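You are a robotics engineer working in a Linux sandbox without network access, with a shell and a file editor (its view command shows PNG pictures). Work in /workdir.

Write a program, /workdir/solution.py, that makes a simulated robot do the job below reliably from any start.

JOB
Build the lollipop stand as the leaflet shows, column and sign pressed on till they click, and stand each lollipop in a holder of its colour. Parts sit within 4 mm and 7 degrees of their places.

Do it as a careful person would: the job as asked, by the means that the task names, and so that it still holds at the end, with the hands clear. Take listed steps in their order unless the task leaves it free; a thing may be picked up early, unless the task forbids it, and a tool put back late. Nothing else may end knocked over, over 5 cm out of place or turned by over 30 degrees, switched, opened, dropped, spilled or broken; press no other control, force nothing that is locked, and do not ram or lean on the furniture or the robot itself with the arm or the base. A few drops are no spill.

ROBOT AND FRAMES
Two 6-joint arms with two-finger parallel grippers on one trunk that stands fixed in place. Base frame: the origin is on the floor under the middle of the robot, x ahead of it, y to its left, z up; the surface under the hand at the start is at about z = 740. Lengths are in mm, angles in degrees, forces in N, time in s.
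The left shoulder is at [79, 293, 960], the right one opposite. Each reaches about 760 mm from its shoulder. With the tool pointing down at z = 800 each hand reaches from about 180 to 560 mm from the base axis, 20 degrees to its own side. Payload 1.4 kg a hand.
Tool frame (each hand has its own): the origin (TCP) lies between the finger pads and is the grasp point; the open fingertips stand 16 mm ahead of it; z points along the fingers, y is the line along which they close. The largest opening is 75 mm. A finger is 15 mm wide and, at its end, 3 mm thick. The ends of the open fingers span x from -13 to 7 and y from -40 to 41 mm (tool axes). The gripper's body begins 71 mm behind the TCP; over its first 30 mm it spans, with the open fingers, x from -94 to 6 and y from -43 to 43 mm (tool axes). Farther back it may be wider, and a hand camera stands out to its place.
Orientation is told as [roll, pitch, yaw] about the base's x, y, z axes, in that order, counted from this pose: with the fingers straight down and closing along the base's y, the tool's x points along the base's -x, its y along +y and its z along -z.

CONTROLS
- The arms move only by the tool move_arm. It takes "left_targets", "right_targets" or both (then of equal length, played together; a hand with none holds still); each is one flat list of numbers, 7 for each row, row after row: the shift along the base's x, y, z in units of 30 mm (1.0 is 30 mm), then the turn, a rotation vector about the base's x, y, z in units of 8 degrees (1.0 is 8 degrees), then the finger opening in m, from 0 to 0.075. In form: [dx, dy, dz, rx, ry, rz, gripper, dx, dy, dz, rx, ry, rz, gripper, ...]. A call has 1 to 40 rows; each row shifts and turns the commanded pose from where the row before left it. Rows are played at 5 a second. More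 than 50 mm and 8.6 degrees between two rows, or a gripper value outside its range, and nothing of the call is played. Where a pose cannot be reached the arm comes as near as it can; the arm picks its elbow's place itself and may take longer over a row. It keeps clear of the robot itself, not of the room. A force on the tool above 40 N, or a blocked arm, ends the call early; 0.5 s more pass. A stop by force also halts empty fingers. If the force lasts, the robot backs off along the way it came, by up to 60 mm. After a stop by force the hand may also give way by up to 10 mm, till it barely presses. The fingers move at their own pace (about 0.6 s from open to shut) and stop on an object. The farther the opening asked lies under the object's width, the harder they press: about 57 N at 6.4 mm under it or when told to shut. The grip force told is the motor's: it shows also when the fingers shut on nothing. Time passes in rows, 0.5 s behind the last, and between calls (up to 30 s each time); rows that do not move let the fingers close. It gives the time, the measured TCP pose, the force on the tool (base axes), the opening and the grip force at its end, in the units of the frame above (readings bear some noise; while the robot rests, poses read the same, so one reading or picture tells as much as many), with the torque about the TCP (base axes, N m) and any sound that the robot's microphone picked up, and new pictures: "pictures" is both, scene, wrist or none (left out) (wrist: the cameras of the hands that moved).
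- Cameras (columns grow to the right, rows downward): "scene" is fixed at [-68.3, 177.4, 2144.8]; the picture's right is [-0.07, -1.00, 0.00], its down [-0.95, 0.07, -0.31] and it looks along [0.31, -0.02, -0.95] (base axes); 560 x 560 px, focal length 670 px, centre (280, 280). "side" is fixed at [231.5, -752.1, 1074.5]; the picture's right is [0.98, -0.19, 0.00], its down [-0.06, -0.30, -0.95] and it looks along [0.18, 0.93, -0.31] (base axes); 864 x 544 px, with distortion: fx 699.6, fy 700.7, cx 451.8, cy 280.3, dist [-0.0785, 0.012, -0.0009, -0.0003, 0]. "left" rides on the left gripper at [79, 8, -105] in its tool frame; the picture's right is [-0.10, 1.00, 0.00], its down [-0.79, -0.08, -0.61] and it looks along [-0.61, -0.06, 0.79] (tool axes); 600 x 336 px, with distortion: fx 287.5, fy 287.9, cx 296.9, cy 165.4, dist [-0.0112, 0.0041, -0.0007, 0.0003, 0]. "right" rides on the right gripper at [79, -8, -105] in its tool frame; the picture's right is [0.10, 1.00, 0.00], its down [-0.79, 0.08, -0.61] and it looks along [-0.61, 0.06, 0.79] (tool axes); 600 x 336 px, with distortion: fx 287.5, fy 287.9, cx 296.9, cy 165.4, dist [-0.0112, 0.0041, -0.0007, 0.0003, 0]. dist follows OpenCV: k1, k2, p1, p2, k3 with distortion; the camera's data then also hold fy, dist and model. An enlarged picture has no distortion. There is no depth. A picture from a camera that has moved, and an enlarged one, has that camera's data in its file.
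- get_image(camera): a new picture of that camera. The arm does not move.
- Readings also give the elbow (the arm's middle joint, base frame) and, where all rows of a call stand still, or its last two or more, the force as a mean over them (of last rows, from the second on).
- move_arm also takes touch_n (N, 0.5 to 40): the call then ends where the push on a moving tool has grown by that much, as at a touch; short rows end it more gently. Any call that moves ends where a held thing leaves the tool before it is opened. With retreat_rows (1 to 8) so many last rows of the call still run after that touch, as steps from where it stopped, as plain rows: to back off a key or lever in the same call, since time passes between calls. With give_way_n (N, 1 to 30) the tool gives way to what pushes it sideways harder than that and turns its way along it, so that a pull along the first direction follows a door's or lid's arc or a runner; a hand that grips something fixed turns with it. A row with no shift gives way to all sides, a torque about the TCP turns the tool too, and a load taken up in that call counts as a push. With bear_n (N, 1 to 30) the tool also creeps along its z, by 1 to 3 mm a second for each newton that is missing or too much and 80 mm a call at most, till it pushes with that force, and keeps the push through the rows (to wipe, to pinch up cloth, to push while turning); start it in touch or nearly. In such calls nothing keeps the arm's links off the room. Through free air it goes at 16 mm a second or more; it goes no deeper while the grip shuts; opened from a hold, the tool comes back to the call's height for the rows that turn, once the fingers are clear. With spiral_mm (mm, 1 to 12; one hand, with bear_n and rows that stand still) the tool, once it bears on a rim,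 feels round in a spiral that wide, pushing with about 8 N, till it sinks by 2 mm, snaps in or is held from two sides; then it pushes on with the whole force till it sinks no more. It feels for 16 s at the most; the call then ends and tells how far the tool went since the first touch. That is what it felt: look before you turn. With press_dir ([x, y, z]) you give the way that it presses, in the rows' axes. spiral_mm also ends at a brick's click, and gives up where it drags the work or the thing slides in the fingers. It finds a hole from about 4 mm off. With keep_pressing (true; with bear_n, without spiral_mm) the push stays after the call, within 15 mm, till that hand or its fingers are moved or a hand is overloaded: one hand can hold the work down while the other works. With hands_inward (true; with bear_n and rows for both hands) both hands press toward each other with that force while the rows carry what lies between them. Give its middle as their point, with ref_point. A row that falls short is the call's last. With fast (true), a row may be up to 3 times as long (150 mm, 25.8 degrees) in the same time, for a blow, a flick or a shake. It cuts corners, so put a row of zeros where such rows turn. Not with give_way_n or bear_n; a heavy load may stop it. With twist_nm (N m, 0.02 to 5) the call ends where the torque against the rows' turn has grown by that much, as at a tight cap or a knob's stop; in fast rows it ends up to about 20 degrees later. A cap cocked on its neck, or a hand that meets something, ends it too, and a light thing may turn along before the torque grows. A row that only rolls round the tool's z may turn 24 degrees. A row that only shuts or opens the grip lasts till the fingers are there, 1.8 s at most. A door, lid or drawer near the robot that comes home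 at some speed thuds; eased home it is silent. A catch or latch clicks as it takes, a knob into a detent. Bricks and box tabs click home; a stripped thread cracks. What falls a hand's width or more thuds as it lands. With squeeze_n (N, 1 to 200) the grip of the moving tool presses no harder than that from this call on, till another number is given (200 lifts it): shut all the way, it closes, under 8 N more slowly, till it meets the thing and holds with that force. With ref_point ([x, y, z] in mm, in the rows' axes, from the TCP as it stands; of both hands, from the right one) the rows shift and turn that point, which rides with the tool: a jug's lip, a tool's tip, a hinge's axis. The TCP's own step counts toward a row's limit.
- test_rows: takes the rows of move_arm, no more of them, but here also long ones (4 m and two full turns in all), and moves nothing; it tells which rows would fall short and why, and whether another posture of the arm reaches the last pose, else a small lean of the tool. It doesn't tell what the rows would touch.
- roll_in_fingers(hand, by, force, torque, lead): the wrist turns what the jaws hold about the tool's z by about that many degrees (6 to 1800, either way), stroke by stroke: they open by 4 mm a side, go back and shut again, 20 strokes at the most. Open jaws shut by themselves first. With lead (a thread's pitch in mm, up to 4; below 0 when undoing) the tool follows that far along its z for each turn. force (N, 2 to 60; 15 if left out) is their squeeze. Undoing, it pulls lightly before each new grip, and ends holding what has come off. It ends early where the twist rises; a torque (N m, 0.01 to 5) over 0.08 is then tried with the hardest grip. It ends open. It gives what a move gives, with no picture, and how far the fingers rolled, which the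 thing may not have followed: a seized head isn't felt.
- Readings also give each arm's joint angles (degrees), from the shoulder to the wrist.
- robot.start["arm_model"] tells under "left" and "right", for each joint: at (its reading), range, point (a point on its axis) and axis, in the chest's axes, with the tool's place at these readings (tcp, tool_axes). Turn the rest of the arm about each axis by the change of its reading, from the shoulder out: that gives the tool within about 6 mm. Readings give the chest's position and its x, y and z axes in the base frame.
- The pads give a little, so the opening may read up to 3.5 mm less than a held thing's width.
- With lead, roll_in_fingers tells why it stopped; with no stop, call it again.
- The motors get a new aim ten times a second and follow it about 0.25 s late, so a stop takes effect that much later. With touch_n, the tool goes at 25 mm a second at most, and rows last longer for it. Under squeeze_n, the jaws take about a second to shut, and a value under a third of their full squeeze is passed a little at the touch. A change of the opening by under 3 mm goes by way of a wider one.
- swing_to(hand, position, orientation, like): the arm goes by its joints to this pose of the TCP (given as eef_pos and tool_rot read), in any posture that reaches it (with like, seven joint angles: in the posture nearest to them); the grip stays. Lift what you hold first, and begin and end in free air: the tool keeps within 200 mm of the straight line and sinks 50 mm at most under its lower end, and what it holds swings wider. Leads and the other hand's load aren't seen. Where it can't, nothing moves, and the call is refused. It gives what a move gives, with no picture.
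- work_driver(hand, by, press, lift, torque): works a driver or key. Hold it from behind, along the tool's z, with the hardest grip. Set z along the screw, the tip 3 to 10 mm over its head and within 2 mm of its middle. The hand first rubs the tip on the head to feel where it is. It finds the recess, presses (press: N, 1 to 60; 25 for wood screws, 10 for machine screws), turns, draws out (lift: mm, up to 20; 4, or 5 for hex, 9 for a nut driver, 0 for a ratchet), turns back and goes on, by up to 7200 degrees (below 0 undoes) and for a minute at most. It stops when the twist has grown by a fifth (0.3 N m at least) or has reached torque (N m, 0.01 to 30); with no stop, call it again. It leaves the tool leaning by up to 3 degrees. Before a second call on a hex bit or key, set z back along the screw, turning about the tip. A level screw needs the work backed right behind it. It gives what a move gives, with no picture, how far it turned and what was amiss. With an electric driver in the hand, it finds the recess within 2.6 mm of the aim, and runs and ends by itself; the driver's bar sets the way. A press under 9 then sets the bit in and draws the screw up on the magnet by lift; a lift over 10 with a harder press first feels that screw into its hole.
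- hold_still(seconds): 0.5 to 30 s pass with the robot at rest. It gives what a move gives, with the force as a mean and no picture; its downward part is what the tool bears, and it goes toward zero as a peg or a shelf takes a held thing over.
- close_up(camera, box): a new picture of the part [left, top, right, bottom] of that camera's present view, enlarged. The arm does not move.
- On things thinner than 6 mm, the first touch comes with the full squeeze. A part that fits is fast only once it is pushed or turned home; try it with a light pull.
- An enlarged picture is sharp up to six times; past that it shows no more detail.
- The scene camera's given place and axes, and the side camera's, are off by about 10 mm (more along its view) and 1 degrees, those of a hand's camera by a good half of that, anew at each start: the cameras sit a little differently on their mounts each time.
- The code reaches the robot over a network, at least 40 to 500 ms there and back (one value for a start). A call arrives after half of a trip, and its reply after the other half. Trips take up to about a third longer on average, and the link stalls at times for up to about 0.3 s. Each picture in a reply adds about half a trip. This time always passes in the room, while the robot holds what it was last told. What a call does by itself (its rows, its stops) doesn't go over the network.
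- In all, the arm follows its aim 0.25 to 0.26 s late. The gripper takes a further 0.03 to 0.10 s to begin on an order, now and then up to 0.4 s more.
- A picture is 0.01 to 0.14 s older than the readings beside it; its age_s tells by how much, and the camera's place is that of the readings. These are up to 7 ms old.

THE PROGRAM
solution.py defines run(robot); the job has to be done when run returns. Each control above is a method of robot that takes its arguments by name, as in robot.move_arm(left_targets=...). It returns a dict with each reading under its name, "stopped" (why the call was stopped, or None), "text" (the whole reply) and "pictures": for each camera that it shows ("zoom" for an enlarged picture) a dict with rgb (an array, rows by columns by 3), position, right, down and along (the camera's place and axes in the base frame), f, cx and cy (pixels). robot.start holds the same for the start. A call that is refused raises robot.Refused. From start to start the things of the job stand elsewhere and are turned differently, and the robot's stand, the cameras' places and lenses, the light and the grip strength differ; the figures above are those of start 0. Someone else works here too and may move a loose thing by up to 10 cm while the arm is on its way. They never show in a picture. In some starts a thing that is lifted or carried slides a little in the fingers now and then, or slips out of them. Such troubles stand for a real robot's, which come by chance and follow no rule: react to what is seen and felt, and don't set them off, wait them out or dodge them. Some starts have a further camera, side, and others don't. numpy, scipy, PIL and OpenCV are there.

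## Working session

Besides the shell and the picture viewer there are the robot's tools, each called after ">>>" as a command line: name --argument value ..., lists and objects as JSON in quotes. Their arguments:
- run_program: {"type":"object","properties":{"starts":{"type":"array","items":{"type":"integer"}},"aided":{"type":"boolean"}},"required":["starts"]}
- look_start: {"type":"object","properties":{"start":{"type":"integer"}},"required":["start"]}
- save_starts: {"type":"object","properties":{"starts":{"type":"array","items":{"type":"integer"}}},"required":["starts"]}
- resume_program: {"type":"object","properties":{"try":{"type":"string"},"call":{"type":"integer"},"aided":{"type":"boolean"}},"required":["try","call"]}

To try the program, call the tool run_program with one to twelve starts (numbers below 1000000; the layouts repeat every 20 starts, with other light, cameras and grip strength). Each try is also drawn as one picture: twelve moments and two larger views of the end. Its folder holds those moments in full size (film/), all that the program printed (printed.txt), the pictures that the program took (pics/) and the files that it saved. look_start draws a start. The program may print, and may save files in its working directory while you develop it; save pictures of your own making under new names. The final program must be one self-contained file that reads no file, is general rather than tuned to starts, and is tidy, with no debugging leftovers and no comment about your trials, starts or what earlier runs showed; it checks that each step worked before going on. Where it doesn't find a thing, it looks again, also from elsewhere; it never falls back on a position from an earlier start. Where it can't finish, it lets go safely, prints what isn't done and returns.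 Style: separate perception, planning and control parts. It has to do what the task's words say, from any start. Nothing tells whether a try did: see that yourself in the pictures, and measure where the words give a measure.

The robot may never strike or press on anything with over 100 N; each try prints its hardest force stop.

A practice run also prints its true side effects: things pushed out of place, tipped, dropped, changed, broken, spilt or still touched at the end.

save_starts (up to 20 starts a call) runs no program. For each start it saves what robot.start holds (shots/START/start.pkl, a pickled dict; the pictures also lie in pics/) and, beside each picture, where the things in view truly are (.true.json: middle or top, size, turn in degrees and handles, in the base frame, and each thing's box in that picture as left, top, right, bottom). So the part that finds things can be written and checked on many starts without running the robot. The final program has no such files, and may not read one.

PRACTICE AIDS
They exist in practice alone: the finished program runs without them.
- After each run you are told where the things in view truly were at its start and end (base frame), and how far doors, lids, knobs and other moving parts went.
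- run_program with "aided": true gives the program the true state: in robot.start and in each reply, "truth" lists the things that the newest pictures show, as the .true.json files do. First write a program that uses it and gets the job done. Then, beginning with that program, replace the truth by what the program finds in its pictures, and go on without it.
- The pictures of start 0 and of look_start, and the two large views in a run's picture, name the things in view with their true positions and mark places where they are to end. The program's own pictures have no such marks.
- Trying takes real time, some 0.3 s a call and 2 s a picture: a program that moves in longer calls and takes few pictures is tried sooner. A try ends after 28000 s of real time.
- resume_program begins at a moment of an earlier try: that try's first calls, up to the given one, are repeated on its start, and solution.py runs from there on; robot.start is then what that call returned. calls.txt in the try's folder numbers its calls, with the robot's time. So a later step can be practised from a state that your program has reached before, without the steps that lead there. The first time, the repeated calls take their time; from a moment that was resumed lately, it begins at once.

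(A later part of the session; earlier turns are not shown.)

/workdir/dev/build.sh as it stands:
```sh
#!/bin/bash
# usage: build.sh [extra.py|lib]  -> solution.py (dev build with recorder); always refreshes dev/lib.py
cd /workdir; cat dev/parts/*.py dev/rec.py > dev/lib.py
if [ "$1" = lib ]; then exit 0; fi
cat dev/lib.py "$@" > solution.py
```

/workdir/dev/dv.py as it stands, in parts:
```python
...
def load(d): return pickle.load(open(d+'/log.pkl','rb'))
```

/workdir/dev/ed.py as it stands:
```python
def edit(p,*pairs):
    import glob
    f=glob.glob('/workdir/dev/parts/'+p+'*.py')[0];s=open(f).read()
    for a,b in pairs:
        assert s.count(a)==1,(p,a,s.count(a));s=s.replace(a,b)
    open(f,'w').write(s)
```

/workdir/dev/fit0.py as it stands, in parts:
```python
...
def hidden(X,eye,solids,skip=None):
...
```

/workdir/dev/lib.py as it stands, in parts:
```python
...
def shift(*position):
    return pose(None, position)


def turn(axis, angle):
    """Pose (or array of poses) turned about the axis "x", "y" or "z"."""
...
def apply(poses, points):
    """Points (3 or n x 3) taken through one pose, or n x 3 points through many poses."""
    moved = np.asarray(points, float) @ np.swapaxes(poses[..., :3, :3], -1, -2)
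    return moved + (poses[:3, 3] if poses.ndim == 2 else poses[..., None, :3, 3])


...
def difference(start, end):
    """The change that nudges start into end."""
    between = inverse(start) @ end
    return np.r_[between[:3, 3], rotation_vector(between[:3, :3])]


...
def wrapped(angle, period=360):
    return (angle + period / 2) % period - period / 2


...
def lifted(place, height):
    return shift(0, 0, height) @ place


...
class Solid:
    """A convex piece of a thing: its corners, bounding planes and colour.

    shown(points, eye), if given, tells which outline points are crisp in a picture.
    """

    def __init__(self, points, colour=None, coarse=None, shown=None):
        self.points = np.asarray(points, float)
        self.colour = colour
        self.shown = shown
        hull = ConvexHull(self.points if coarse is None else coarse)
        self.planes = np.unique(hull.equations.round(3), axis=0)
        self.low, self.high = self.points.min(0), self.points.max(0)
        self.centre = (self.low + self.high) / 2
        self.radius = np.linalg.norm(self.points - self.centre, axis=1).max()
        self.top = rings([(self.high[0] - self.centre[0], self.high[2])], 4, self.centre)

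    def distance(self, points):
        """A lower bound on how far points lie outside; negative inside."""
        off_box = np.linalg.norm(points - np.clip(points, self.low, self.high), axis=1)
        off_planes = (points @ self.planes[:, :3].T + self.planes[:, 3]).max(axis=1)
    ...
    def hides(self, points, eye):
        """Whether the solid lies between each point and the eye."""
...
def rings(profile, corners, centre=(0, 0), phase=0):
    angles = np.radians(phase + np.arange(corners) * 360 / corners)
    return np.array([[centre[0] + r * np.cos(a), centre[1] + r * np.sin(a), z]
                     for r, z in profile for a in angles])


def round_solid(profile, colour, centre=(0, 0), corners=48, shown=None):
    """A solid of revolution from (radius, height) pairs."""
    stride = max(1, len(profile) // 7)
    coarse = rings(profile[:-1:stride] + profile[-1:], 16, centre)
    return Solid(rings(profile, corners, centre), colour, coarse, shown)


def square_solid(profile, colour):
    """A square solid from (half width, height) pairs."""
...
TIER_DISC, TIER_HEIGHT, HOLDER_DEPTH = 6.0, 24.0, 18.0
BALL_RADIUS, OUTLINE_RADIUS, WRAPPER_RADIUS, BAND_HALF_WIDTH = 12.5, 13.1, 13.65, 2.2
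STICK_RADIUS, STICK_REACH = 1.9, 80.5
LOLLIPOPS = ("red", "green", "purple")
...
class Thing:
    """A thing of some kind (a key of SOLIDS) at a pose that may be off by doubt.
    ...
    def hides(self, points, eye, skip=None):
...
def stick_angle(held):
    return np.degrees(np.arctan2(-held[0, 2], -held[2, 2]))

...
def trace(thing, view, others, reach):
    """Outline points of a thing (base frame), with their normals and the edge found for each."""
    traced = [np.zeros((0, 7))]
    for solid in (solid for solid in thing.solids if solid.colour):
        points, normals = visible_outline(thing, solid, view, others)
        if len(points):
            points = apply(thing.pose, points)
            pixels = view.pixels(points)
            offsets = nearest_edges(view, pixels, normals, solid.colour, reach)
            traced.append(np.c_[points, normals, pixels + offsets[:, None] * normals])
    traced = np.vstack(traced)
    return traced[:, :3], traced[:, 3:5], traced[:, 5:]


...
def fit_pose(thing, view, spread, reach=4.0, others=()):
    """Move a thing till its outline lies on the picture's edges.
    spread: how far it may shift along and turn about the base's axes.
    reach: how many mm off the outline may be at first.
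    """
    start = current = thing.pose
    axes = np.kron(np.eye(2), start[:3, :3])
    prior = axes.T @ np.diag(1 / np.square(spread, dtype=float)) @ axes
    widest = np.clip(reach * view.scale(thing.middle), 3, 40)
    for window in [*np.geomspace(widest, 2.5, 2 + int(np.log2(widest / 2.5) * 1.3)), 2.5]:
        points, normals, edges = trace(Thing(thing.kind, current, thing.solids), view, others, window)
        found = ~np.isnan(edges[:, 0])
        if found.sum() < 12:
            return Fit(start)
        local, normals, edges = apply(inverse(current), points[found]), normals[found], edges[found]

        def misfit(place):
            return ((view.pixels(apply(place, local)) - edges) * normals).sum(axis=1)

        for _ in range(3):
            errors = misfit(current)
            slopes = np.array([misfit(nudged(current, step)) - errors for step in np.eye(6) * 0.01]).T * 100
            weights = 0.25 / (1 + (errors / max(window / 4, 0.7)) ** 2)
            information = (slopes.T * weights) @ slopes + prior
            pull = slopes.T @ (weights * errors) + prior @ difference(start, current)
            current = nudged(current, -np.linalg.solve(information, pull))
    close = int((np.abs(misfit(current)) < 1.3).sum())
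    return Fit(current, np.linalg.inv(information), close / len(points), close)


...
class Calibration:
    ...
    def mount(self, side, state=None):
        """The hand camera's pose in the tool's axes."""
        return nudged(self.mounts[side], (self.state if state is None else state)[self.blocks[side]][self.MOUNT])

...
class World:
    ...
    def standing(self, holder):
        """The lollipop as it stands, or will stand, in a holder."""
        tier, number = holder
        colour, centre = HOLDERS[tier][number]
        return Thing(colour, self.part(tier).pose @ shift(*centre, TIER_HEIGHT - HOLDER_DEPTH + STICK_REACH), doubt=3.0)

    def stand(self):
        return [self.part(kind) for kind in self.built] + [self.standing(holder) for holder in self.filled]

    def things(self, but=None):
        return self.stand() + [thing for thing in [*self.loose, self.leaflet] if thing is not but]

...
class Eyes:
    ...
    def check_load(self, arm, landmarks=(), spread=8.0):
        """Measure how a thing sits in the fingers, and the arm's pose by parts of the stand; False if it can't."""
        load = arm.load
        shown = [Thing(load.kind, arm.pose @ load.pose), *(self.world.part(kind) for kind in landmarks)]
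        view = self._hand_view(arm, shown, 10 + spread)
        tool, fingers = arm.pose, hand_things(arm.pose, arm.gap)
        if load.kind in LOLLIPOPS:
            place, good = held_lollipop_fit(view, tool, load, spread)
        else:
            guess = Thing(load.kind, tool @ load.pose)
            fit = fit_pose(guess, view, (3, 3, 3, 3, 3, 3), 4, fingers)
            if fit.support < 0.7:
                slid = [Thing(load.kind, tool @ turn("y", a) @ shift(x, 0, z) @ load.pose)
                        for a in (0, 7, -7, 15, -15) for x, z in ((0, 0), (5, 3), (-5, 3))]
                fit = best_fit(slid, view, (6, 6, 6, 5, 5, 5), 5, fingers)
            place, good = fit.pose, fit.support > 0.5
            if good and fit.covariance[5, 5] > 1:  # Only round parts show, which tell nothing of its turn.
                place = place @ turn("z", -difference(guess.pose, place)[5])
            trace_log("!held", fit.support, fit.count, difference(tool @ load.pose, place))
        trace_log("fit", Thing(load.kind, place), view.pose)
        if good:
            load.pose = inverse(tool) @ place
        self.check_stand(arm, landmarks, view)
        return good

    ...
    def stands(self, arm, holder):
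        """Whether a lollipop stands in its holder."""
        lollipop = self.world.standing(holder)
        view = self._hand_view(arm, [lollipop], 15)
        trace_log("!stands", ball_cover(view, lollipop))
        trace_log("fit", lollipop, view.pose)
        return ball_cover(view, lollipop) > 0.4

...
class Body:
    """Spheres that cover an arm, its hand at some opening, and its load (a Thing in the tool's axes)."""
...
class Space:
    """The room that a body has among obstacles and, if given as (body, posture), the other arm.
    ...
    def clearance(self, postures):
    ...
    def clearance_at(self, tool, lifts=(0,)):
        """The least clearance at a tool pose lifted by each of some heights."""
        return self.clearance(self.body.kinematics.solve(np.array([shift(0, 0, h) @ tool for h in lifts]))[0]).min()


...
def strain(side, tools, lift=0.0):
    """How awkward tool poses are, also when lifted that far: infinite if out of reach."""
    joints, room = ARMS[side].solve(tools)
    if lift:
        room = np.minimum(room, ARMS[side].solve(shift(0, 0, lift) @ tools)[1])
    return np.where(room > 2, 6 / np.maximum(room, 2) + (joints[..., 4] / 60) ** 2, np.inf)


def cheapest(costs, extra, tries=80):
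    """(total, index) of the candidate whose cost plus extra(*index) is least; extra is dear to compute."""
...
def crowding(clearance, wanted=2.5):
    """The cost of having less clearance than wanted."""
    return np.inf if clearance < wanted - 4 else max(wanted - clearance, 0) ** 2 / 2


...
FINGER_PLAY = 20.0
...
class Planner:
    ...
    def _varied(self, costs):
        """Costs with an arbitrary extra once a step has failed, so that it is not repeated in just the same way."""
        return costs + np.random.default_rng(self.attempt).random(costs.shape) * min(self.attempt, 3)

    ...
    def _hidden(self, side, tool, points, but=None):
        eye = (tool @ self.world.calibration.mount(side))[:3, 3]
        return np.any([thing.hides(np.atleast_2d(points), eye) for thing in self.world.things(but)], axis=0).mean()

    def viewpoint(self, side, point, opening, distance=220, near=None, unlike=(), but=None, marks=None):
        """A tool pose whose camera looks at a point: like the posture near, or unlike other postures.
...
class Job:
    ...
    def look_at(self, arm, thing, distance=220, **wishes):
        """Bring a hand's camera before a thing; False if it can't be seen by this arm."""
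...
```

```bash
cd /workdir; cat dev/parts/50_job.py
```

```text
# ======================================================================================
# The job
# ======================================================================================

class Job:
    """Builds the stand step by step; after a setback it frees its hands, looks again and goes on."""

    PATIENCE = 10
    LANDMARKS = {"large tier": ["base"], "column": ["large tier"],
                 "small tier": ["large tier", "column"], "sign": ["small tier", "column"]}

    def __init__(self, robot):
        self.robot, start = robot, robot.start
        self.calibration = Calibration({side: inverse(told_pose(start, side)) @ camera_pose(start["pictures"][side])
                                        for side in SIDES})
        self.world = World(self.calibration)
        self.eyes = Eyes(robot, self.world)
        self.planner = Planner(self.world)
        self.arms = {side: Arm(robot, side, self.calibration) for side in SIDES}
        for side, arm in self.arms.items():
            arm.partner = self.arms[other_side(side)]
        self.studied = set()
        self.overshoot = dict.fromkeys(SIDES, 1.0)
        self.last_setback = None

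    # ---- Getting about

    def travel(self, arm, tool):
        space = Space(self.calibration, arm.body, self.world.obstacles(), (arm.partner.body, arm.partner.joints))
        arm.follow(route(space, arm.joints, arm.kinematics.solve(tool)[0]))

    def park(self, *arms):
        for arm in arms or self.arms.values():
            posture = parking_posture(arm.side)
            if np.abs(arm.joints - posture).max() > 8:
                self.travel(arm, arm.kinematics.forward(posture))

    def use(self, side):
        """The arm of that side, with the other one out of its way."""
        self.park(self.arms[side].partner)
        return self.arms[side]

    def withdraw(self, arm, length=40):
        arm.slide(self.planner.way_in(arm.side, arm.pose, arm.gap, arm.load, length))

    def look_at(self, arm, thing, distance=220, **wishes):
        """Bring a hand's camera before a thing; False if it can't be seen by this arm."""
        marks = apply(thing.pose, [solid.centre for solid in thing.solids if solid.centre[2] > -30])
        but = thing if thing.kind != "base" else None
        view = self.planner.viewpoint(arm.side, thing.middle, arm.gap, distance, but=but,
                                      marks=marks if but else None, **wishes)
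        if view.side:
            self.travel(arm, view.tool)
        return bool(view.side)

    # ---- Finding things

    def survey(self):
        """Look at the whole table from above, then with the hands for whatever is needed next and not found."""
        self.park()
        self.eyes.survey()
        for x, y in itertools.product((300, 520), (-420, -140, 180, 500)):
            if self.world.built and not {*self.world.remaining()[:1]} & {*self.world.missing()}:
                return
            self.scan(x, y)
        self.eyes.refuted.clear()
        if not self.world.built:
            raise Setback("the base was not found")

    def scan(self, x, y):
        arm = self.use(SIDES[y < 0])
        view = self.planner.viewpoint(arm.side, np.array([x, y, self.world.table]), arm.gap, 330)
        if view.side:
            self.travel(arm, view.tool)
            self.eyes.scan(arm, ((x - 170, x + 200), (y - 220, y + 260)))

    def calibrate(self, side):
        """Look at the nearest tier and at the base from several postures."""
        arm = self.use(side)
        tiers = sorted((thing for thing in self.world.loose if thing.kind in HOLDERS),
                       key=lambda thing: np.linalg.norm(thing.position - arm.kinematics.root))
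        postures, seen = [], 0
        for thing, wanted in [*((tier, 4) for tier in tiers[:1]), (self.eyes.base, 2 if tiers else 4)]:
            agreeing = 0
            for _ in range(wanted + 3):
                if agreeing < wanted and self.look_at(arm, thing, 230 if seen else 260, unlike=postures):
                    postures.append(arm.joints)
                    if self.eyes.measure(arm, thing, (120, 100, 60)[min(seen, 2)]):
                        seen, agreeing = seen + 1, min(agreeing + 1, thing.sightings)
            if agreeing < 2:
                raise Setback(f"the {side} camera did not find the {thing.kind}")
        self.studied.add(side)

    # ---- Taking things and setting them down

    def take(self, thing, onward):
        """Pick a thing up; returns the arm, and whether its grasp serves to put the thing in its place."""
        grip = HANDLING[thing.kind]
        choice = self.planner.fetching(thing, onward)
        side = choice.side or SIDES[int(thing.position[1] < 0)]
        for _ in range(2):
            arm = self.use(side)
            arm.set_fingers((choice.width or 40) + FINGER_PLAY)
            near = arm.kinematics.solve(choice.tool)[0] if choice.side else None
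            if not (self.look_at(arm, thing, 200 if thing.kind in LOLLIPOPS else 250, near=near)
                    and self.eyes.measure(arm, thing)):
                self.eyes.refuted.append(thing)
                raise Setback(f"the {thing.kind} is not where it was")
            choice = self.planner.fetching(thing, onward)
            if choice.side is None:
                raise Setback(f"the {thing.kind} can't be grasped")
            if choice.side == side:
                break
            side = choice.side
        arm = self.use(choice.side)
        arm.width = choice.width
        arm.set_fingers(choice.width + FINGER_PLAY)
        relative = inverse(thing.pose) @ choice.tool
        self.travel(arm, lifted(choice.tool, grip.lift))
        before = thing.pose
        if not self.eyes.measure(arm, thing, 15) or np.linalg.norm(thing.position - before[:3, 3]) > 9 \
                or abs(wrapped(bearing(thing.pose[:, 1]) - bearing(before[:, 1]), 90)) > 10:
            raise Setback(f"the {thing.kind} is not where it was")
        tool = (nearest_turn(thing.pose, before) if thing.kind in PARTS else thing.pose) @ relative
        arm.slide(lifted(tool, grip.lift - 8))
        arm.slide(lifted(tool, 1), 6)
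        arm.settle(tool, 1.4)
        arm.set_fingers(0, grip.squeeze)
        trace_log("!closed", arm.gap, inverse(arm.pose) @ np.r_[thing.position, 1])
        if not arm.holds():
            raise Setback(f"the fingers missed the {thing.kind}")
        held = inverse(arm.pose) @ thing.pose
        held[1, 3] -= (held @ relative)[1, 3]
        self.world.loose.remove(thing)
        arm.load = Thing(thing.kind, held)
        arm.slide(lifted(tool, grip.lift + 8), 8)
        self.check_grip(arm)
        return arm, choice.direct

    def check_grip(self, arm):
        if not arm.holds():
            raise Setback(f"the {arm.load.kind} slipped out of the fingers")

    def let_go(self, arm):
        arm.load = None
        arm.set_fingers(arm.width + 13)

    def set_down(self, arm, onward):
        """Put the load on a free spot of the table from which it can be taken on."""
        kind = arm.load.kind
        if kind in LOLLIPOPS:
            rest, angle = resting_pose(kind, (0, 0), 0, 0), stick_angle(arm.load.pose)
            reverse = angle < 0
            tilts = {int(np.clip((82 - abs(angle)) * (-1 if reverse else 1) + more, -25, 25)) for more in (0, 15)}
            heading = bearing(-arm.load.pose[:2, 2])
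            grasps = [(rest, inverse(rest) @ grasp(rest[:3, 3], arm.load.position, heading, tilt, 2.0))
                      for tilt in tilts]
        else:
            self.eyes.check_load(arm)
            now = Thing(kind, arm.pose @ arm.load.pose)
            rests = [np.eye(4)]
            if is_lying(now):
                lying = resting_pose(kind, (0, 0), 0, 0, True)
                rests.append(nearest_turn(lying, turn("z", -heading_of(now)) @ now.pose))
            grasps = [(rest, inverse(arm.load.pose)) for rest in rests]
        tool, rest = self.planner.resting_place(arm.side, kind, arm.width, grasps, onward)
        path = [lifted(tool, height) for height in (18, 12, 8, 5, 2.5, 0.5, *[-1.5] * (kind in PARTS))]
        if kind in LOLLIPOPS:
            steep = np.degrees(np.arccos((tool @ arm.load.pose)[2, 2]))
            tip, away = apply(rest, (0, 0, -STICK_REACH)), unit(rest[:3, 2] * (1, 1, 0))
            arc = [tip + STICK_REACH * (np.sin(a) * away + np.cos(a) * UP) - rest[:3, 3]
                   for a in np.radians(np.arange(steep, 80, 5))]
            path = [shift(*offset) @ tool for offset in [*(o + 18 * UP for o in arc[:1]), *arc]] + path[2 * bool(arc):]
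        self.travel(arm, lifted(path[0], 15))
        self.check_grip(arm)
        arm.sweep(path)
        self.let_go(arm)
        self.world.loose.append(Thing(kind, rest, doubt=2.0))
        self.withdraw(arm)

    # ---- The parts

    def over_seat(self, arm, height, offset=np.eye(4)):
        """The tool pose that holds the load at that height over its seat."""
        seat = nearest_turn(self.world.seat(arm.load.kind), arm.pose @ arm.load.pose)
        return lifted(seat, height) @ offset @ inverse(arm.load.pose)

    def bring_to_post(self, arm):
        """Carry a held part to just over its post, taking a good look at the stand on the way."""
        kind = arm.load.kind

        def hovering():
            tool = self.planner.seating(arm.side, kind, arm.load.pose, arm.width).tool
            if tool is None:
                raise Setback(f"the {kind} can't be put in its place as it is held")
            return self.planner.way_in(arm.side, lifted(tool, HANDLING[kind].overlap + HOVER), arm.gap, arm.load, 20)

        self.eyes.check_load(arm)
        self.travel(arm, self.planner.spotting(arm.side, hovering(), arm.gap, arm.load, self.LANDMARKS[kind]))
        self.check_grip(arm)
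        self.eyes.check_load(arm)
        if not self.eyes.check_stand(arm, self.LANDMARKS[kind]):
            raise Setback("the stand is not seen")
        self.travel(arm, hovering())
        self.check_grip(arm)
        if not self.eyes.check_load(arm):
            raise Setback(f"the {kind} is not seen in the fingers")
        arm.settle(hovering(), 2.5, arm.load.position)

    def engage(self, arm):
        """Lower a part till the top of the post is inside it."""
        kind = arm.load.kind
        overlap = HANDLING[kind].overlap
        shifts = [shift(*offset) for offset in rings([(1.5, 0)], 4)]
        for offset in [*turn("z", (0, 0, 3, -3)), *shifts, *turn("z", (6, -6))]:
            arm.slide(self.over_seat(arm, overlap + HOVER), 8)
            self.check_grip(arm)
            if not self.eyes.check_load(arm, self.LANDMARKS[kind]):
                raise Setback(f"the {kind} is not seen in the fingers")
            foot, dipped = arm.load.position, self.over_seat(arm, overlap - 9, offset)
            arm.settle(lifted(dipped, 13), 0.9, foot)
            arm.slide(dipped, 2.5)
            trace_log("!engage", arm.miss(dipped, foot))
            if arm.miss(dipped, foot)[2] < 4.5:
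                arm.load.pose = arm.load.pose @ inverse(offset)
                return
        raise Setback(f"the {kind} does not go onto its post")

    def push_home(self, arm):
        """Lower a part to its seat, and press the column and the sign till they click."""
        kind, foot, home = arm.load.kind, arm.load.position, self.over_seat(arm, 0)

        def is_home(play):
            return arm.miss(home, foot)[2] < play if kind in HOLDERS else arm.clicked()

        arm.sounds.clear()
        with suppress(Setback):
            arm.slide(lifted(home, -1), 3)
        trace_log("!lowered", arm.miss(home, foot), arm.sounds)
        for force in (5, 9, 14) if kind in HOLDERS else (5, 9, 14, 20, 26):
            if not is_home(1.2):
                arm.press(force, foot)
                trace_log("!pressed", force, arm.miss(home, foot), arm.sounds, arm.reading[arm.side + "_wrist_force"], arm.reading["stopped"])
        arm.press(0, foot)
        if not is_home(6):
            raise Setback(f"the {kind} does not go home")

    def seat_part(self, arm):
        kind = arm.load.kind
        self.bring_to_post(arm)
        self.engage(arm)
        self.push_home(arm)
        self.world.add_part(kind)
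        self.let_go(arm)
        self.withdraw(arm)
        postures = []
        for _ in range(3):
            if self.look_at(arm, self.world.part(kind), 220, near=arm.joints, unlike=postures) \
                    and kind in self.eyes.check_stand(arm, [*self.LANDMARKS[kind], kind]):
                trace_log("!seated", difference(self.world.seat(kind), self.world.part(kind).pose))
                return
            postures.append(arm.joints)
        self.world.built.remove(kind)
        raise Setback(f"the {kind} is not seen in its place")

    # ---- The lollipops

    def push_stick(self, arm, start, end):
        """Sweep the other hand's shut fingers round the held ball, from one angle till they stand at the other."""
        helper, holding, ball = arm.partner, arm.pose, arm.load.position

        def pushers(angles, backs):
            return [pusher_poses(arm.side, holding, ball, angle, back) for angle in angles for back in backs]

        if np.linalg.norm(helper.miss(pushers([start], [55])[0])) > 25:
            self.travel(helper, pushers([start], [55])[0])
        aim, left, path = start, start - end + 4, pushers([start], [55, 40, 25, 10, 0, 0])
        for _ in range(6):
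            helper.sweep(path + pushers(np.linspace(aim, aim - left, int(left / 6) + 2)[1:], [0]))
            touch = apply(inverse(arm.pose) @ helper.pose, PUSH_POINT) - ball
            aim, left, path = aim - left, np.degrees(np.arctan2(touch[0], touch[2])) - end, []
            trace_log("!push", aim, left)
            if left < 2 or aim - left < end - 35:
                break
        arm.load.pose = held_lollipop(ball, end + left)
        clear = end + left + 14
        helper.sweep(pushers(np.linspace(aim, clear, 6)[1:], [0]) + pushers([clear], [15, 35, 55]))

    def swing_stick(self, arm, angle):
        """Turn the stick about the ball in the fingers to that angle, by pushing it with the other hand."""
        start = stick_angle(arm.load.pose) + 18
        station = self.planner.pivot_station(arm.side, arm.load, start, angle).tool
        if station is None:
            raise Setback("there is no room to turn the lollipop")
        self.travel(arm, station)
        arm.partner.set_fingers(0)
        for _ in range(3):
            self.check_grip(arm)
            self.push_stick(arm, start, angle - self.overshoot[arm.side])
            seen = self.eyes.check_load(arm, spread=14)
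            excess = stick_angle(arm.load.pose) - angle if seen else 6
            self.overshoot[arm.side] = np.clip(self.overshoot[arm.side] + 0.7 * excess, -5, 20)
            trace_log("!swung", angle, excess)
            if excess < 4:
                break
            start = angle + excess + 16
        self.park(arm.partner)

    def stand_lollipop(self, arm, holder):
        """Bring a held lollipop's stick over its holder, lower it in, and let go."""
        kind, world, tier = arm.load.kind, self.world, holder[0]

        def insertion(*held):
            choice = self.planner.insertion(arm.side, holder, *held)
            if choice.side is None:
                raise Setback(f"the {kind} lollipop can't be brought to its holder as it is held")
            return choice

        def raised(tool, height):
            return shift(*height * (tool @ arm.load.pose)[:3, 2]) @ tool

        self.swing_stick(arm, insertion().angle)
        self.travel(arm, lifted(raised(insertion(arm.load.pose).tool, HOLDER_DEPTH + 7), 2))
        for _ in range(10):
            self.check_grip(arm)
            seen = self.eyes.check_load(arm, [tier], 10)
            down, tip = insertion(arm.load.pose, arm.pose).tool, apply(arm.load.pose, (0, 0, -STICK_REACH))
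            over, dipped = raised(down, HOLDER_DEPTH + 4), raised(down, HOLDER_DEPTH - 8)
            if seen and np.linalg.norm(arm.miss(over, tip)) < 5:
                arm.settle(over, 1.1, tip)
                arm.slide(dipped, 2.5)
                trace_log("!dip", arm.miss(dipped, tip))
                if arm.miss(dipped, tip)[2] < 3.5 and np.linalg.norm(arm.miss(dipped, tip)) < 6:
                    arm.slide(lifted(down, 1), 3.5)
                    trace_log("!down", arm.miss(down, tip))
                    if arm.miss(down, tip)[2] < 6 and self.eyes.in_holder(arm, holder):
                        break
            arm.slide(raised(down, HOLDER_DEPTH + 5), 5)
        else:
            raise Setback(f"the {kind} lollipop does not go into its holder")
        self.let_go(arm)
        world.filled.append(holder)
        self.calibration.loosen(tier, (0.3, 0.3, 0.05, 0.05, 0.05, 0.6))
        self.withdraw(arm)
        if not self.eyes.stands(arm, holder):
            world.doubted.append(world.filled.pop())
            raise Setback(f"the {kind} lollipop does not stand in its holder")

    # ---- The whole

    def advance(self):
        """Put the next thing in its place, or at least bring it nearer."""
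        kind = self.world.remaining()[0]
        if not any(thing.kind == kind for thing in self.world.loose):
            raise Setback(f"the {kind} was not found")
        if kind in LOLLIPOPS:
            thing, holder, onward = self.planner.next_lollipop(kind)
        else:
            thing = next(thing for thing in self.world.loose if thing.kind == kind)
            holder, onward = None, dict.fromkeys(SIDES, 0.0)
        trace_log("!==== next", kind, thing.position, holder, onward)
        arm, direct = self.take(thing, onward)
        if not direct:
            self.set_down(arm, onward)
        elif holder:
            self.stand_lollipop(arm, holder)
        else:
            self.seat_part(arm)

    def lift_off(self, arm):
        """If the load is on a post or in a holder, raise it straight up till it is off."""
        kind, world = arm.load.kind, self.world
        foot = apply(arm.pose @ arm.load.pose, (0, 0, -STICK_REACH * (kind in LOLLIPOPS)))
        tops = [world.mouth(holder) for holder in world.free_holders(kind)] if kind in LOLLIPOPS else \
            [apply(world.seat(kind), (0, 0, HANDLING[kind].overlap))]
        for top in tops:
            if np.linalg.norm((foot - top)[:2]) < 15 and -50 < foot[2] - top[2] < 6:
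                arm.slide(lifted(arm.pose, top[2] + 8 - foot[2]), 4)

    def free_hands(self):
        for arm in self.arms.values():
            if arm.load and not arm.holds():
                arm.load = None
            if arm.load:
                self.lift_off(arm)
            if self.planner.space(arm.side, arm.gap, arm.load).clearance(arm.joints)[0] < 12:
                if not arm.load:
                    arm.set_fingers(max(arm.opening, min(arm.gap + 10, 75)))
                self.withdraw(arm)
        for arm in self.arms.values():
            if arm.load:
                self.set_down(self.use(arm.side), dict.fromkeys(SIDES, 0.0))

    def build(self):
        """Go on till a last look finds the stand complete, or till one step has failed too often."""
        tries, unsure = Counter(), True
        while unsure or self.world.remaining():
            tries[len(self.world.remaining())] += 1
            if tries[len(self.world.remaining())] > self.PATIENCE:
                return
            try:
                if unsure:
                    self.free_hands()
                    self.survey()
                    unsure = False
                if self.world.remaining():
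                    for side in sorted({*SIDES} - self.studied):
                        self.calibrate(side)
                    self.advance()
                    self.planner.attempt = 0
                    self.park()
                    unsure = not (self.world.remaining() and self.eyes.unchanged())
            except (Setback, self.robot.Refused) as setback:
                trace_log("!SETBACK", setback)
                self.last_setback = setback
                self.planner.attempt += 1
                unsure = True

    def finish(self):
        """Leave the hands empty and clear of the work."""
        for _ in range(3):
            with suppress(Setback, self.robot.Refused):
                self.free_hands()
                self.park()
                return
            self.planner.attempt += 1
        for arm in self.arms.values():
            with suppress(Setback, self.robot.Refused):
                if arm.load:
                    arm.slide(self.planner.lowest(arm.side, arm.pose, arm.gap, arm.load))
                    self.let_go(arm)
                    self.withdraw(arm)
```

```bash
cd /workdir; cat dev/ed.py; cat dev/x/h11.py; cat dev/x/h9.py; cat dev/x/l3.py; ls runs | tail -15; ls -la /tmp/*.pkl
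```

```text
def edit(p,*pairs):
    import glob
    f=glob.glob('/workdir/dev/parts/'+p+'*.py')[0];s=open(f).read()
    for a,b in pairs:
        assert s.count(a)==1,(p,a,s.count(a));s=s.replace(a,b)
    open(f,'w').write(s)
# replay all held fits; compare with the stored ones and with truth
import sys,os; sys.path.insert(0,'/workdir/dev')
from dv import *
import lib
from multiprocessing import Pool
lib._OUT=open(os.devnull,'w')
S=pickle.load(open('/tmp/held.pkl','rb'));TR=pickle.load(open('/tmp/heldtrue.pkl','rb'))
def one(i):
    run,nx,k,p,cam,tool,gap,kind,P,prior=S[i]
    v=View(p,cam);place,good=held_lollipop_fit(v,tool,Thing(kind,prior),10 if (run,k) in TR else 14);b=[x for t,_,x in lib._TRACE if t=='!ball'][-1]
    e=np.full(4,np.nan)
    if (run,k) in TR:
        true=apply(tool,TR[run,k]);mid=apply(place,(0,0,-34));ray=unit(mid-cam[:3,3]);d=true-mid;h=unit(ray*(1,1,0));e=d@ray,d@h,d[2],d@np.cross(UP,h)
    tip=lambda Q:v.pixels(apply(Q,(0,0,-80.5)));mv=np.linalg.norm(tip(place)-tip(P))/v.scale(apply(P,(0,0,-80)))
    return (*e,b[-2],b[-1],good,mv,*apply(inverse(tool),place[:3,3])),place
if __name__=='__main__':
    I=[i for i,s in enumerate(S) if not sys.argv[1:] or any(a in s[0] for a in sys.argv[1:])]
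    R=Pool(2).map(one,I);out=np.array([r[0] for r in R],float);pickle.dump({i:r[1] for i,r in zip(I,R)},open('/tmp/h11.pkl','wb'))
    print('along horiz z side band ending good moved ball');print(np.nanmean(out,0));print(np.nanstd(out,0));print(np.nanpercentile(out[:,[0,1,3,4,5]],[0,1,5,95,99,100],axis=0).T)
    print('off',[(S[i][0][1:3]+'_'+S[i][0][9:],S[i][2],o[[0,3]].round(1).tolist()) for i,o in zip(I,out) if abs(o[0])>3.2 or abs(o[3])>2.8][:20])
    print('bad',[(S[i][0][1:3]+'_'+S[i][0][9:],S[i][2]) for i,o in zip(I,out) if not o[6]][:30])
    print('moved',[(i,S[i][0][1:3]+'_'+S[i][0][9:],S[i][2],round(o[7],1)) for i,o in zip(I,out) if o[7]>2.5][:30])
import sys; sys.path.insert(0,'/workdir/dev/x')
from h8 import *
S=pickle.load(open('/tmp/held.pkl','rb'));out=[];cur=None;TR={}
NAME={v:k for k,v in KIND.items()}
for run,nx,k,p,cam,tool,gap,kind,P,prior in S:
    if run!=cur: D=load('runs/'+run);cur=run
    fits=[x for t,n,x in D['trace'] if t=='fit' and n==k and x[0][0] in HOLDERS]
    if not fits: continue
    T=D['log'][k-1][2]['truth'];tier=fits[0][0];tt=[t for t in T if t['name']==NAME[tier[0]]]
    L=sorted([t for t in T if t['name']==NAME[kind]],key=lambda t:-t['centre'][2])
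    if not tt or not L or L[0]['tilt']>12: continue
    R=turn('z',wrapped(bearing(tier[1][:,0])-tt[0]['yaw'],90))[:3,:3]
    true=R@(np.array(L[0]['centre'])-tt[0]['centre']+(0,0,12))+tier[1][:3,3]
    TR[run,k]=apply(inverse(tool)@cam@inverse(fits[0][1]),true)
    mid=apply(P,(0,0,-34));ray=unit(mid-cam[:3,3]);e=true-mid;d=size_fit(View(p,cam),P,tool)[0]
    nom=(apply(tool,BALL_SEAT)-P[:3,3])@unit(P[:3,3]-cam[:3,3])
    out.append((e@ray,d,nom,1,stick_angle(inverse(tool)@P)))
pickle.dump(TR,open('/tmp/heldtrue.pkl','wb'))
out=np.array(out)
for cols in ([3],[1,3],[2,3],[1,2,3],[1,2,3,4]):
    c=np.linalg.lstsq(out[:,cols],out[:,0],rcond=None)[0];r=out[:,0]-out[:,cols]@c;print(cols,c,r.std(),np.percentile(r,[0,1,5,95,99,100]))
print(out.mean(0),out.std(0))
# rerun _fit_on_table on stored lying cases
import sys; sys.path.insert(0,'/workdir/dev')
from dv import *
import lib, types
lib.trace_log=lambda *a:None
S=pickle.load(open('/tmp/lying.pkl','rb'))
class W:
    def __init__(s,c):
        side,cam,tool,gap,load,things,table=c['ctx'];s.table=table;s.all=[Thing(k,p) for k,p in things]
        s.thing=min((t for t in s.all if t.kind==c['guess'][0]),key=lambda t:np.linalg.norm(t.position-c['guess'][1][:3,3]))
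    def things(s,but=None): return [t for t in s.all if t is not but]
    def stand(s):
        b=next(t for t in s.all if t.kind=='base');return [t for t in s.all if np.linalg.norm((t.position-b.position)[:2])<80]
def redo(c,perturb=None):
    w=W(c);e=Eyes.__new__(Eyes);e.world=w
    arm=types.SimpleNamespace(pose=c['ctx'][2],gap=c['ctx'][3],load=None)
    v=View(c['pic'],c['ctx'][1])
    if perturb is not None: w.thing.pose=perturb(w.thing.pose)
    fit,good=e._fit_on_table(arm,v,w.thing,c['search'])
    return v,w,fit,good
if __name__=='__main__':
    sel=[a.split(':') for a in sys.argv[1:]]
    ims=[];t0=time.time()
    for c in S:
        if sel and not any(c['run'].endswith(r) and c['n']==int(n) for r,n in sel): continue
        v,w,fit,good=redo(c)
        d=fit.pose[:3,3]-c['fit'][1][:3,3];dh=wrapped(bearing(fit.pose[:3,2])-bearing(c['fit'][1][:3,2]))
        if sel or not good or fit.count<25 or np.linalg.norm(d)>1.5 or abs(dh)>2.5: print(c['run'],c['n'],c['search'],'old',round(c['support'],2),c['count'],'new',good,round(fit.support,2),fit.count,d.round(1),round(dh,1))
        if sel:
            im=draw(v,[w.thing],1,col=(255,255,0));ims.append(draw(v,[Thing(w.thing.kind,fit.pose)],1,im))
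    print(time.time()-t0)
    if ims: mont(ims,3)
016_start29
016_start30
016_start34
016_start37
017_start0
018_start22
018_start24
018_start29
018_start34
018_start46
018_start48
018_start51
018_start55
018_start56
018_start58
-rw-r--r-- 1 agent agent    675044 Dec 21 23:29 /tmp/fr.pkl
-rw-r--r-- 1 agent agent    137705 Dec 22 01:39 /tmp/h11.pkl
-rw-r--r-- 1 agent agent 494495970 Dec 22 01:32 /tmp/held.pkl
-rw-r--r-- 1 agent agent     39868 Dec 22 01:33 /tmp/heldtrue.pkl
-rw-r--r-- 1 agent agent 235124613 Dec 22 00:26 /tmp/lying.pkl
```

```bash
cd /workdir/dev; cat > /tmp/e1.py <<'EOF'
from ed import edit
# A
edit('10',('''    shown(points, eye), if given, tells which outline points are crisp in a picture.
    """

    def __init__(self, points, colour=None, coarse=None, shown=None):
        self.points = np.asarray(points, float)
        self.colour = colour
        self.shown = shown
''','''    shown(points, eye), if given, tells which outline points are crisp in a picture.
    An axial solid looks the same however the thing is turned about its z.
    """

    def __init__(self, points, colour=None, coarse=None, shown=None, axial=False):
        self.points = np.asarray(points, float)
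        self.colour = colour
        self.shown = shown
        self.axial = axial
'''),('''colour, coarse, shown)


def square_solid''','''colour, coarse, shown, axial=not any(centre))


def square_solid'''))
edit('20',('''    """Outline points of a thing (base frame), with their normals and the edge found for each."""
    traced = [np.zeros((0, 7))]''','''    """Outline points of a thing (base frame); for each its normal, the edge found, and whether its solid is axial."""
    traced = [np.zeros((0, 8))]'''),
('''            traced.append(np.c_[points, normals, pixels + offsets[:, None] * normals])
    traced = np.vstack(traced)
    return traced[:, :3], traced[:, 3:5], traced[:, 5:]''','''            traced.append(np.c_[points, normals, pixels + offsets[:, None] * normals, [solid.axial] * len(points)])
    traced = np.vstack(traced)
    return traced[:, :3], traced[:, 3:5], traced[:, 5:7], traced[:, 7] > 0'''),
('''        points, normals, edges = trace(Thing''','''        points, normals, edges, axial = trace(Thing'''),
('''.T * 100
            weights = 0.25''','''.T * 100
            slopes[axial[found], 5] = 0
            weights = 0.25'''))
edit('28',('''            if good and fit.covariance[5, 5] > 1:  # Only round parts show, which tell nothing of its turn.
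                place = place @ turn("z", -difference(guess.pose, place)[5])
''',''),
('''            guess = Thing(load.kind, tool @ load.pose)
            fit = fit_pose(guess, view,''','''            fit = fit_pose(shown[0], view,'''),
('''        return self.stand() + [thing for thing in [*self.loose, self.leaflet] if thing is not but]''',
'''        things = [*self.stand(), *self.loose, self.leaflet]
        return [thing for thing in things if but is None or not np.array_equal(thing.pose, but.pose)]'''))
EOF
python /tmp/e1.py; grep -n "trace(" -r . --include=*.py | grep -v "lib.py\|parts_0\|sol_0\|trace_log" | head; ./build.sh lib; cd ..; sed -i 's/OUTLINE_RADIUS, WRAPPER_RADIUS, BAND_HALF_WIDTH = 12.5, 13.1,/OUTLINE_RADIUS, WRAPPER_RADIUS, BAND_HALF_WIDTH = 12.5, 13.25,/' dev/lib.py; time python dev/x/h11.py 018 | cut -c1-900;  dev/build.sh lib; time python dev/x/h11.py 018 | cut -c1-900
```

```text
./x/s2.py:16:        P,N,E=trace(Thing('sign',x.pose,S),v,[],2.5);e=((v.pixels(P)-E)*N).sum(1);sc.append(np.nan_to_num(np.exp(-(e/0.8)**2)).mean())
./x/s3.py:6:    P,N,E=trace(Thing('sign',x.pose,S),v,[],2.5);px=v.pixels(P);e=((px-E)*N).sum(1)
./parts/20_perception.py:151:def trace(thing, view, others, reach):
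./parts/20_perception.py:187:        points, normals, edges = trace(Thing(thing.kind, current, thing.solids), view, others, window)
along horiz z side band ending good moved ball
[-1.09 -0.24  1.34 -0.13  0.44  0.97  1.    0.99 -2.49 -0.35  5.92]
[1.06 0.96 0.8  0.58 0.05 0.22 0.   2.54 2.07 1.01 1.57]
[[-3.54 -3.25 -2.74  0.78  1.36  1.57]
 [-2.19 -1.99 -1.68  1.34  1.93  2.61]
 [-1.81 -1.39 -1.09  0.8   1.05  1.27]
 [ 0.16  0.23  0.31  0.48  0.49  0.49]
 [ 0.26  0.47  0.61  1.3   1.38  1.42]]
off [('18_29', 508, [-3.3, -1.0]), ('18_51', 119, [-3.3, -0.2]), ('18_51', 121, [-3.5, -0.0])]
bad []
moved [(452, '18_22', 154, np.float64(21.8)), (453, '18_22', 161, np.float64(25.2)), (454, '18_22', 167, np.float64(13.6)), (465, '18_22', 217, np.float64(6.8)), (466, '18_22', 225, np.float64(5.1)), (467, '18_22', 234, np.float64(3.9)), (470, '18_22', 242, np.float64(5.3)), (471, '18_22', 244, np.float64(5.1)), (472, '18_22', 323, np.float64(13.1)), (473, '18_22', 327, np.float64(14.6)), (474, '18_22', 331, np.float64(15.5)), (505, '18_24', 541, np.float64(2.7)), (536, '18_34', 112, np.float64(7.4)), (591, '18_34', 668, np.float64(15.7)), (633, '18_46', 584, np.float64(8.3)), (663, '18_48', 262, np.float64(3.6)), (701, '18_51', 275, np.float64(3.1)), (737, '18_55', 307, np.float64(4.4)), (740, '18_55', 338, np.float64(12.2))]
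along horiz z side band ending good moved ball
[-0.59  0.12  1.   -0.13  0.43  0.97  1.    1.02 -2.21 -0.34  5.45]
[1.07 0.96 0.8  0.58 0.05 0.21 0.   2.8  2.06 1.   1.56]
[[-3.01 -2.83 -2.14  1.34  1.93  2.11]
 [-2.07 -1.83 -1.26  1.82  2.38  3.  ]
 [-1.8  -1.4  -1.09  0.8   1.09  1.27]
 [ 0.21  0.23  0.31  0.48  0.49  0.49]
 [ 0.26  0.51  0.62  1.3   1.38  1.42]]
off []
bad []
moved [(452, '18_22', 154, np.float64(21.8)), (453, '18_22', 161, np.float64(25.2)), (454, '18_22', 167, np.float64(27.6)), (456, '18_22', 172, np.float64(2.7)), (465, '18_22', 217, np.float64(6.7)), (466, '18_22', 225, np.float64(4.8)), (467, '18_22', 234, np.float64(3.9)), (470, '18_22', 242, np.float64(5.3)), (471, '18_22', 244, np.float64(5.3)), (472, '18_22', 323, np.float64(13.1)), (473, '18_22', 327, np.float64(14.6)), (474, '18_22', 331, np.float64(15.5)), (505, '18_24', 541, np.float64(2.5)), (591, '18_34', 668, np.float64(14.6)), (633, '18_46', 584, np.float64(11.1)), (663, '18_48', 262, np.float64(3.4)), (701, '18_51', 275, np.float64(3.1)), (737, '18_55', 307, np.float64(4.4)), (740, '18_55', 338, np.float64(12.2))]Traceback (most recent call last):
  File "/tmp/e1.py", line 1, in <module>
    from ed import edit
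ModuleNotFoundError: No module named 'ed'

real	1m12.561s
user	2m6.812s
sys	0m8.963s

real	1m5.693s
user	1m58.470s
sys	0m7.900s
```

```bash
cd /workdir/dev; cat >> /tmp/e1.py <<'EOF'
# in_holder margin
edit('10',('''    def distance(self, points, radii, within):
        """How far spheres''','''    def crowds(self, point, eye, margin):
        """Whether the thing comes within a margin of the line of sight to a point."""
        return self.distance(np.linspace(point, eye, 50), np.zeros(50), margin).min() < margin

    def distance(self, points, radii, within):
        """How far spheres'''))
edit('28',('''        return any(thing.hides(shown, view.eye).any() for thing in self.world.stand()) \\
            or stick_in_holder(view, mouth, arm.load.kind)''','''        hidden = any(thing.crowds(mouth, view.eye, SIGHT_MARGIN) if thing.kind in LOLLIPOPS
                     else thing.hides(shown, view.eye).any() for thing in self.world.stand())
        return hidden or stick_in_holder(view, mouth, arm.load.kind)'''))
edit('20',('''def stick_in_holder(view''','''# A standing lollipop may lean, and so hide a holder's rim from this far off the line of sight.
SIGHT_MARGIN = 13.0


def stick_in_holder(view'''))
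edit('30',('''                cost += 5 * self._hidden(side, lifted(tools[k], 24), rim) + 2 * self._hidden(side, tools[k], rim)
''','''                eye = (tools[k] @ self.world.calibration.mount(side))[:3, 3]
                cost += 5 * self._hidden(side, lifted(tools[k], 24), rim) + 2 * self._hidden(side, tools[k], rim)
                cost += any(other.crowds(rim[0], eye, SIGHT_MARGIN + 2) for other in neighbours)
'''),
('''        space, rim = self.space(side, 38), apply(mouth, rings([(0, 0), (7, 0)], 4))
''','''        space, rim = self.space(side, 38), apply(mouth, rings([(0, 0), (7, 0)], 4))
        neighbours = [self.world.standing(other) for other in self.world.filled]
'''),
# E
('''        tools = np.array([shift(*move) @ tool for move in moves])
''','''        options = list(itertools.product(moves, (0, 20, 40)))
        tools = np.array([shift(*move) @ tool @ turn("y", pitch) for move, pitch in options])
'''),
('''        _, index = cheapest(self._varied(strain(side, tools) + np.linalg.norm(moves, axis=1) / 80), extra, len(moves))
''','''        costs = strain(side, tools) + [np.linalg.norm(move) / 80 + pitch / 20 for move, pitch in options]
        _, index = cheapest(self._varied(costs), extra, len(options))
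'''),
# F
('''                    ((tilt - 5) / 25) ** 2 + abs(wrapped(azimuth, 180)) / 30, azimuth == 0)
''','''                    ((tilt - 5) / 25) ** 2 + max(tilt - 25, 0) ** 2 / 40 + abs(wrapped(azimuth, 180)) / 30,
                    azimuth == 0)
'''),
('''        others.append(Thing(thing.kind, thing.pose))
        spaces = {width: Space(self.world.calibration, Body(side, width + FINGER_PLAY), others)
                  for width in set(grasps.widths)}

        def extra(k):
            cost = crowding(spaces[grasps.widths[k]].clearance_at(tools[k], (0, lift / 2, lift)))
''','''        tall = [other for other in others if other.kind in ("column", "sign", "leaflet")]
        others.append(Thing(thing.kind, thing.pose))
        bodies = {width: Body(side, width + FINGER_PLAY) for width in set(grasps.widths)}

        def gap(k, obstacles):
            space = Space(self.world.calibration, bodies[grasps.widths[k]], obstacles)
            return space.clearance_at(tools[k], (0, lift / 2, lift))

        def extra(k):
            cost = crowding(gap(k, others))
            if np.isfinite(cost):
                cost += crowding(gap(k, tall) / 4, 3.5)
'''))
# B, C, D
edit('50',('''            seen = self.eyes.check_load(arm, spread=14)
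            excess = stick_angle(arm.load.pose) - angle if seen else 6
''','''            if not any(self.eyes.check_load(arm, spread=spread) for spread in (14, 28)):
                break
            excess = stick_angle(arm.load.pose) - angle
'''),
('''        marks = apply(thing.pose, [solid.centre for solid in thing.solids if solid.centre[2] > -30])
        but = thing if thing.kind != "base" else None
        view = self.planner.viewpoint(arm.side, thing.middle, arm.gap, distance, but=but,
                                      marks=marks if but else None, **wishes)
''','''        view = self.planner.viewpoint(arm.side, thing.middle, arm.gap, distance, thing=thing, **wishes)
'''),
('''        if not self.eyes.stands(arm, holder):
            world.doubted''','''        if not (self.eyes.stands(arm, holder)
                or self.look_at(arm, world.standing(holder), near=arm.joints) and self.eyes.stands(arm, holder)):
            world.doubted'''))
edit('30',('''    def viewpoint(self, side, point, opening, distance=220, near=None, unlike=(), but=None, marks=None):
        """A tool pose whose camera looks at a point: like the posture near, or unlike other postures.

        marks are points that should not be hidden.
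        """''','''    def viewpoint(self, side, point, opening, distance=220, near=None, unlike=(), thing=None):
        """A tool pose whose camera looks at a point: like the posture near, or unlike other postures.

        A thing that is there should not be hidden.
        """'''),
('''        cost, index = cheapest(self._varied(costs), lambda k: crowding(space.clearance(postures[k])[0] / 4, 7) + (
            0 if marks is None else 8 * self._hidden(side, tools[k], marks, but)), 200)
''','''        marks = apply(thing.pose, [solid.centre for solid in thing.solids if solid.centre[2] > -30]) if thing else point

        def extra(k):
            return crowding(space.clearance(postures[k])[0] / 4, 7) + 8 * self._hidden(side, tools[k], marks, thing)

        cost, index = cheapest(self._varied(costs), extra, 200)
'''))
EOF
PYTHONPATH=/workdir/dev python /tmp/e1.py && ./build.sh lib; cd ..; grep -n "dip\|down\|mouth\|SETBACK" runs/018_start34/trace.txt | head -70
```

```text
90:119 dip [-0.36  2.43 -2.95]
91:120 down [-1.96  0.54 -1.87]
94:121 mouth 0.8180332 0.0040381704
117:154 dip [-0.39  0.87  6.64]
125:161 dip [-0.14  0.2   1.02]
126:162 down [-0.31 -0.18  1.84]
129:163 mouth 0.7744105 0.07981997
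146:189 dip [ 0.15  0.88 -1.18]
147:190 down [-0.01  0.33  0.91]
150:191 mouth 0.81421727 0.02037333
179:225 dip [ 0.37  1.73 -1.9 ]
180:226 down [-0.57  0.29 -0.45]
183:227 mouth 0.78088444 0.0009516951
207:269 dip [-0.91  1.78 -5.9 ]
212:276 dip [-0.43  0.78 -3.51]
213:277 down [-0.79  1.22 -1.2 ]
216:278 mouth 0.8004242 0.035524584
236:309 dip [ 3.68 -3.75  7.14]
241:314 dip [ 4.36 -0.47  5.48]
246:319 dip [ 3.8  -1.07  6.04]
251:325 dip [ 0.12 -0.51  1.02]
252:326 down [1.03 1.28 5.12]
255:327 mouth 0.7649453 0.04648452
272:359 dip [ 1.4  -1.41  5.85]
280:370 dip [ 1.84 -1.21  5.53]
285:375 dip [ 4.22 -0.92  5.56]
290:383 dip [1.47 0.1  5.44]
295:392 dip [ 4.14 -2.06  5.45]
309:409 dip [ 3.24 -0.76  5.75]
310:410 SETBACK the green lollipop does not go into its holder
349:451 dip [ 7.03 -4.9   5.91]
354:462 dip [ 5.56 -4.88  5.05]
359:467 dip [ 1.3  -0.4   2.41]
360:468 down [ 0.35 -0.43  0.4 ]
363:469 mouth 0.8493067 0.0338695
380:503 dip [ 1.72  0.16 -0.36]
381:504 down [ 1.13 -0.74 -0.54]
384:505 mouth 0.7252853 0.0034035156
443:582 dip [-0.38 -0.67 -5.29]
444:583 down [ 0.76  1.33 -1.18]
464:612 dip [-1.35 -0.54 -0.43]
465:613 down [-1.09  0.99  0.15]
468:614 mouth 0.85865635 0.00065345824
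486:645 dip [-0.52  1.18 -2.69]
487:646 down [0.3  0.77 0.1 ]
490:647 mouth 0.78951067 0.017049398
507:676 dip [-0.64 -0.3  -0.32]
508:677 down [-0.43  0.73  1.88]
511:678 mouth 0.8273701 0.00018750943
```

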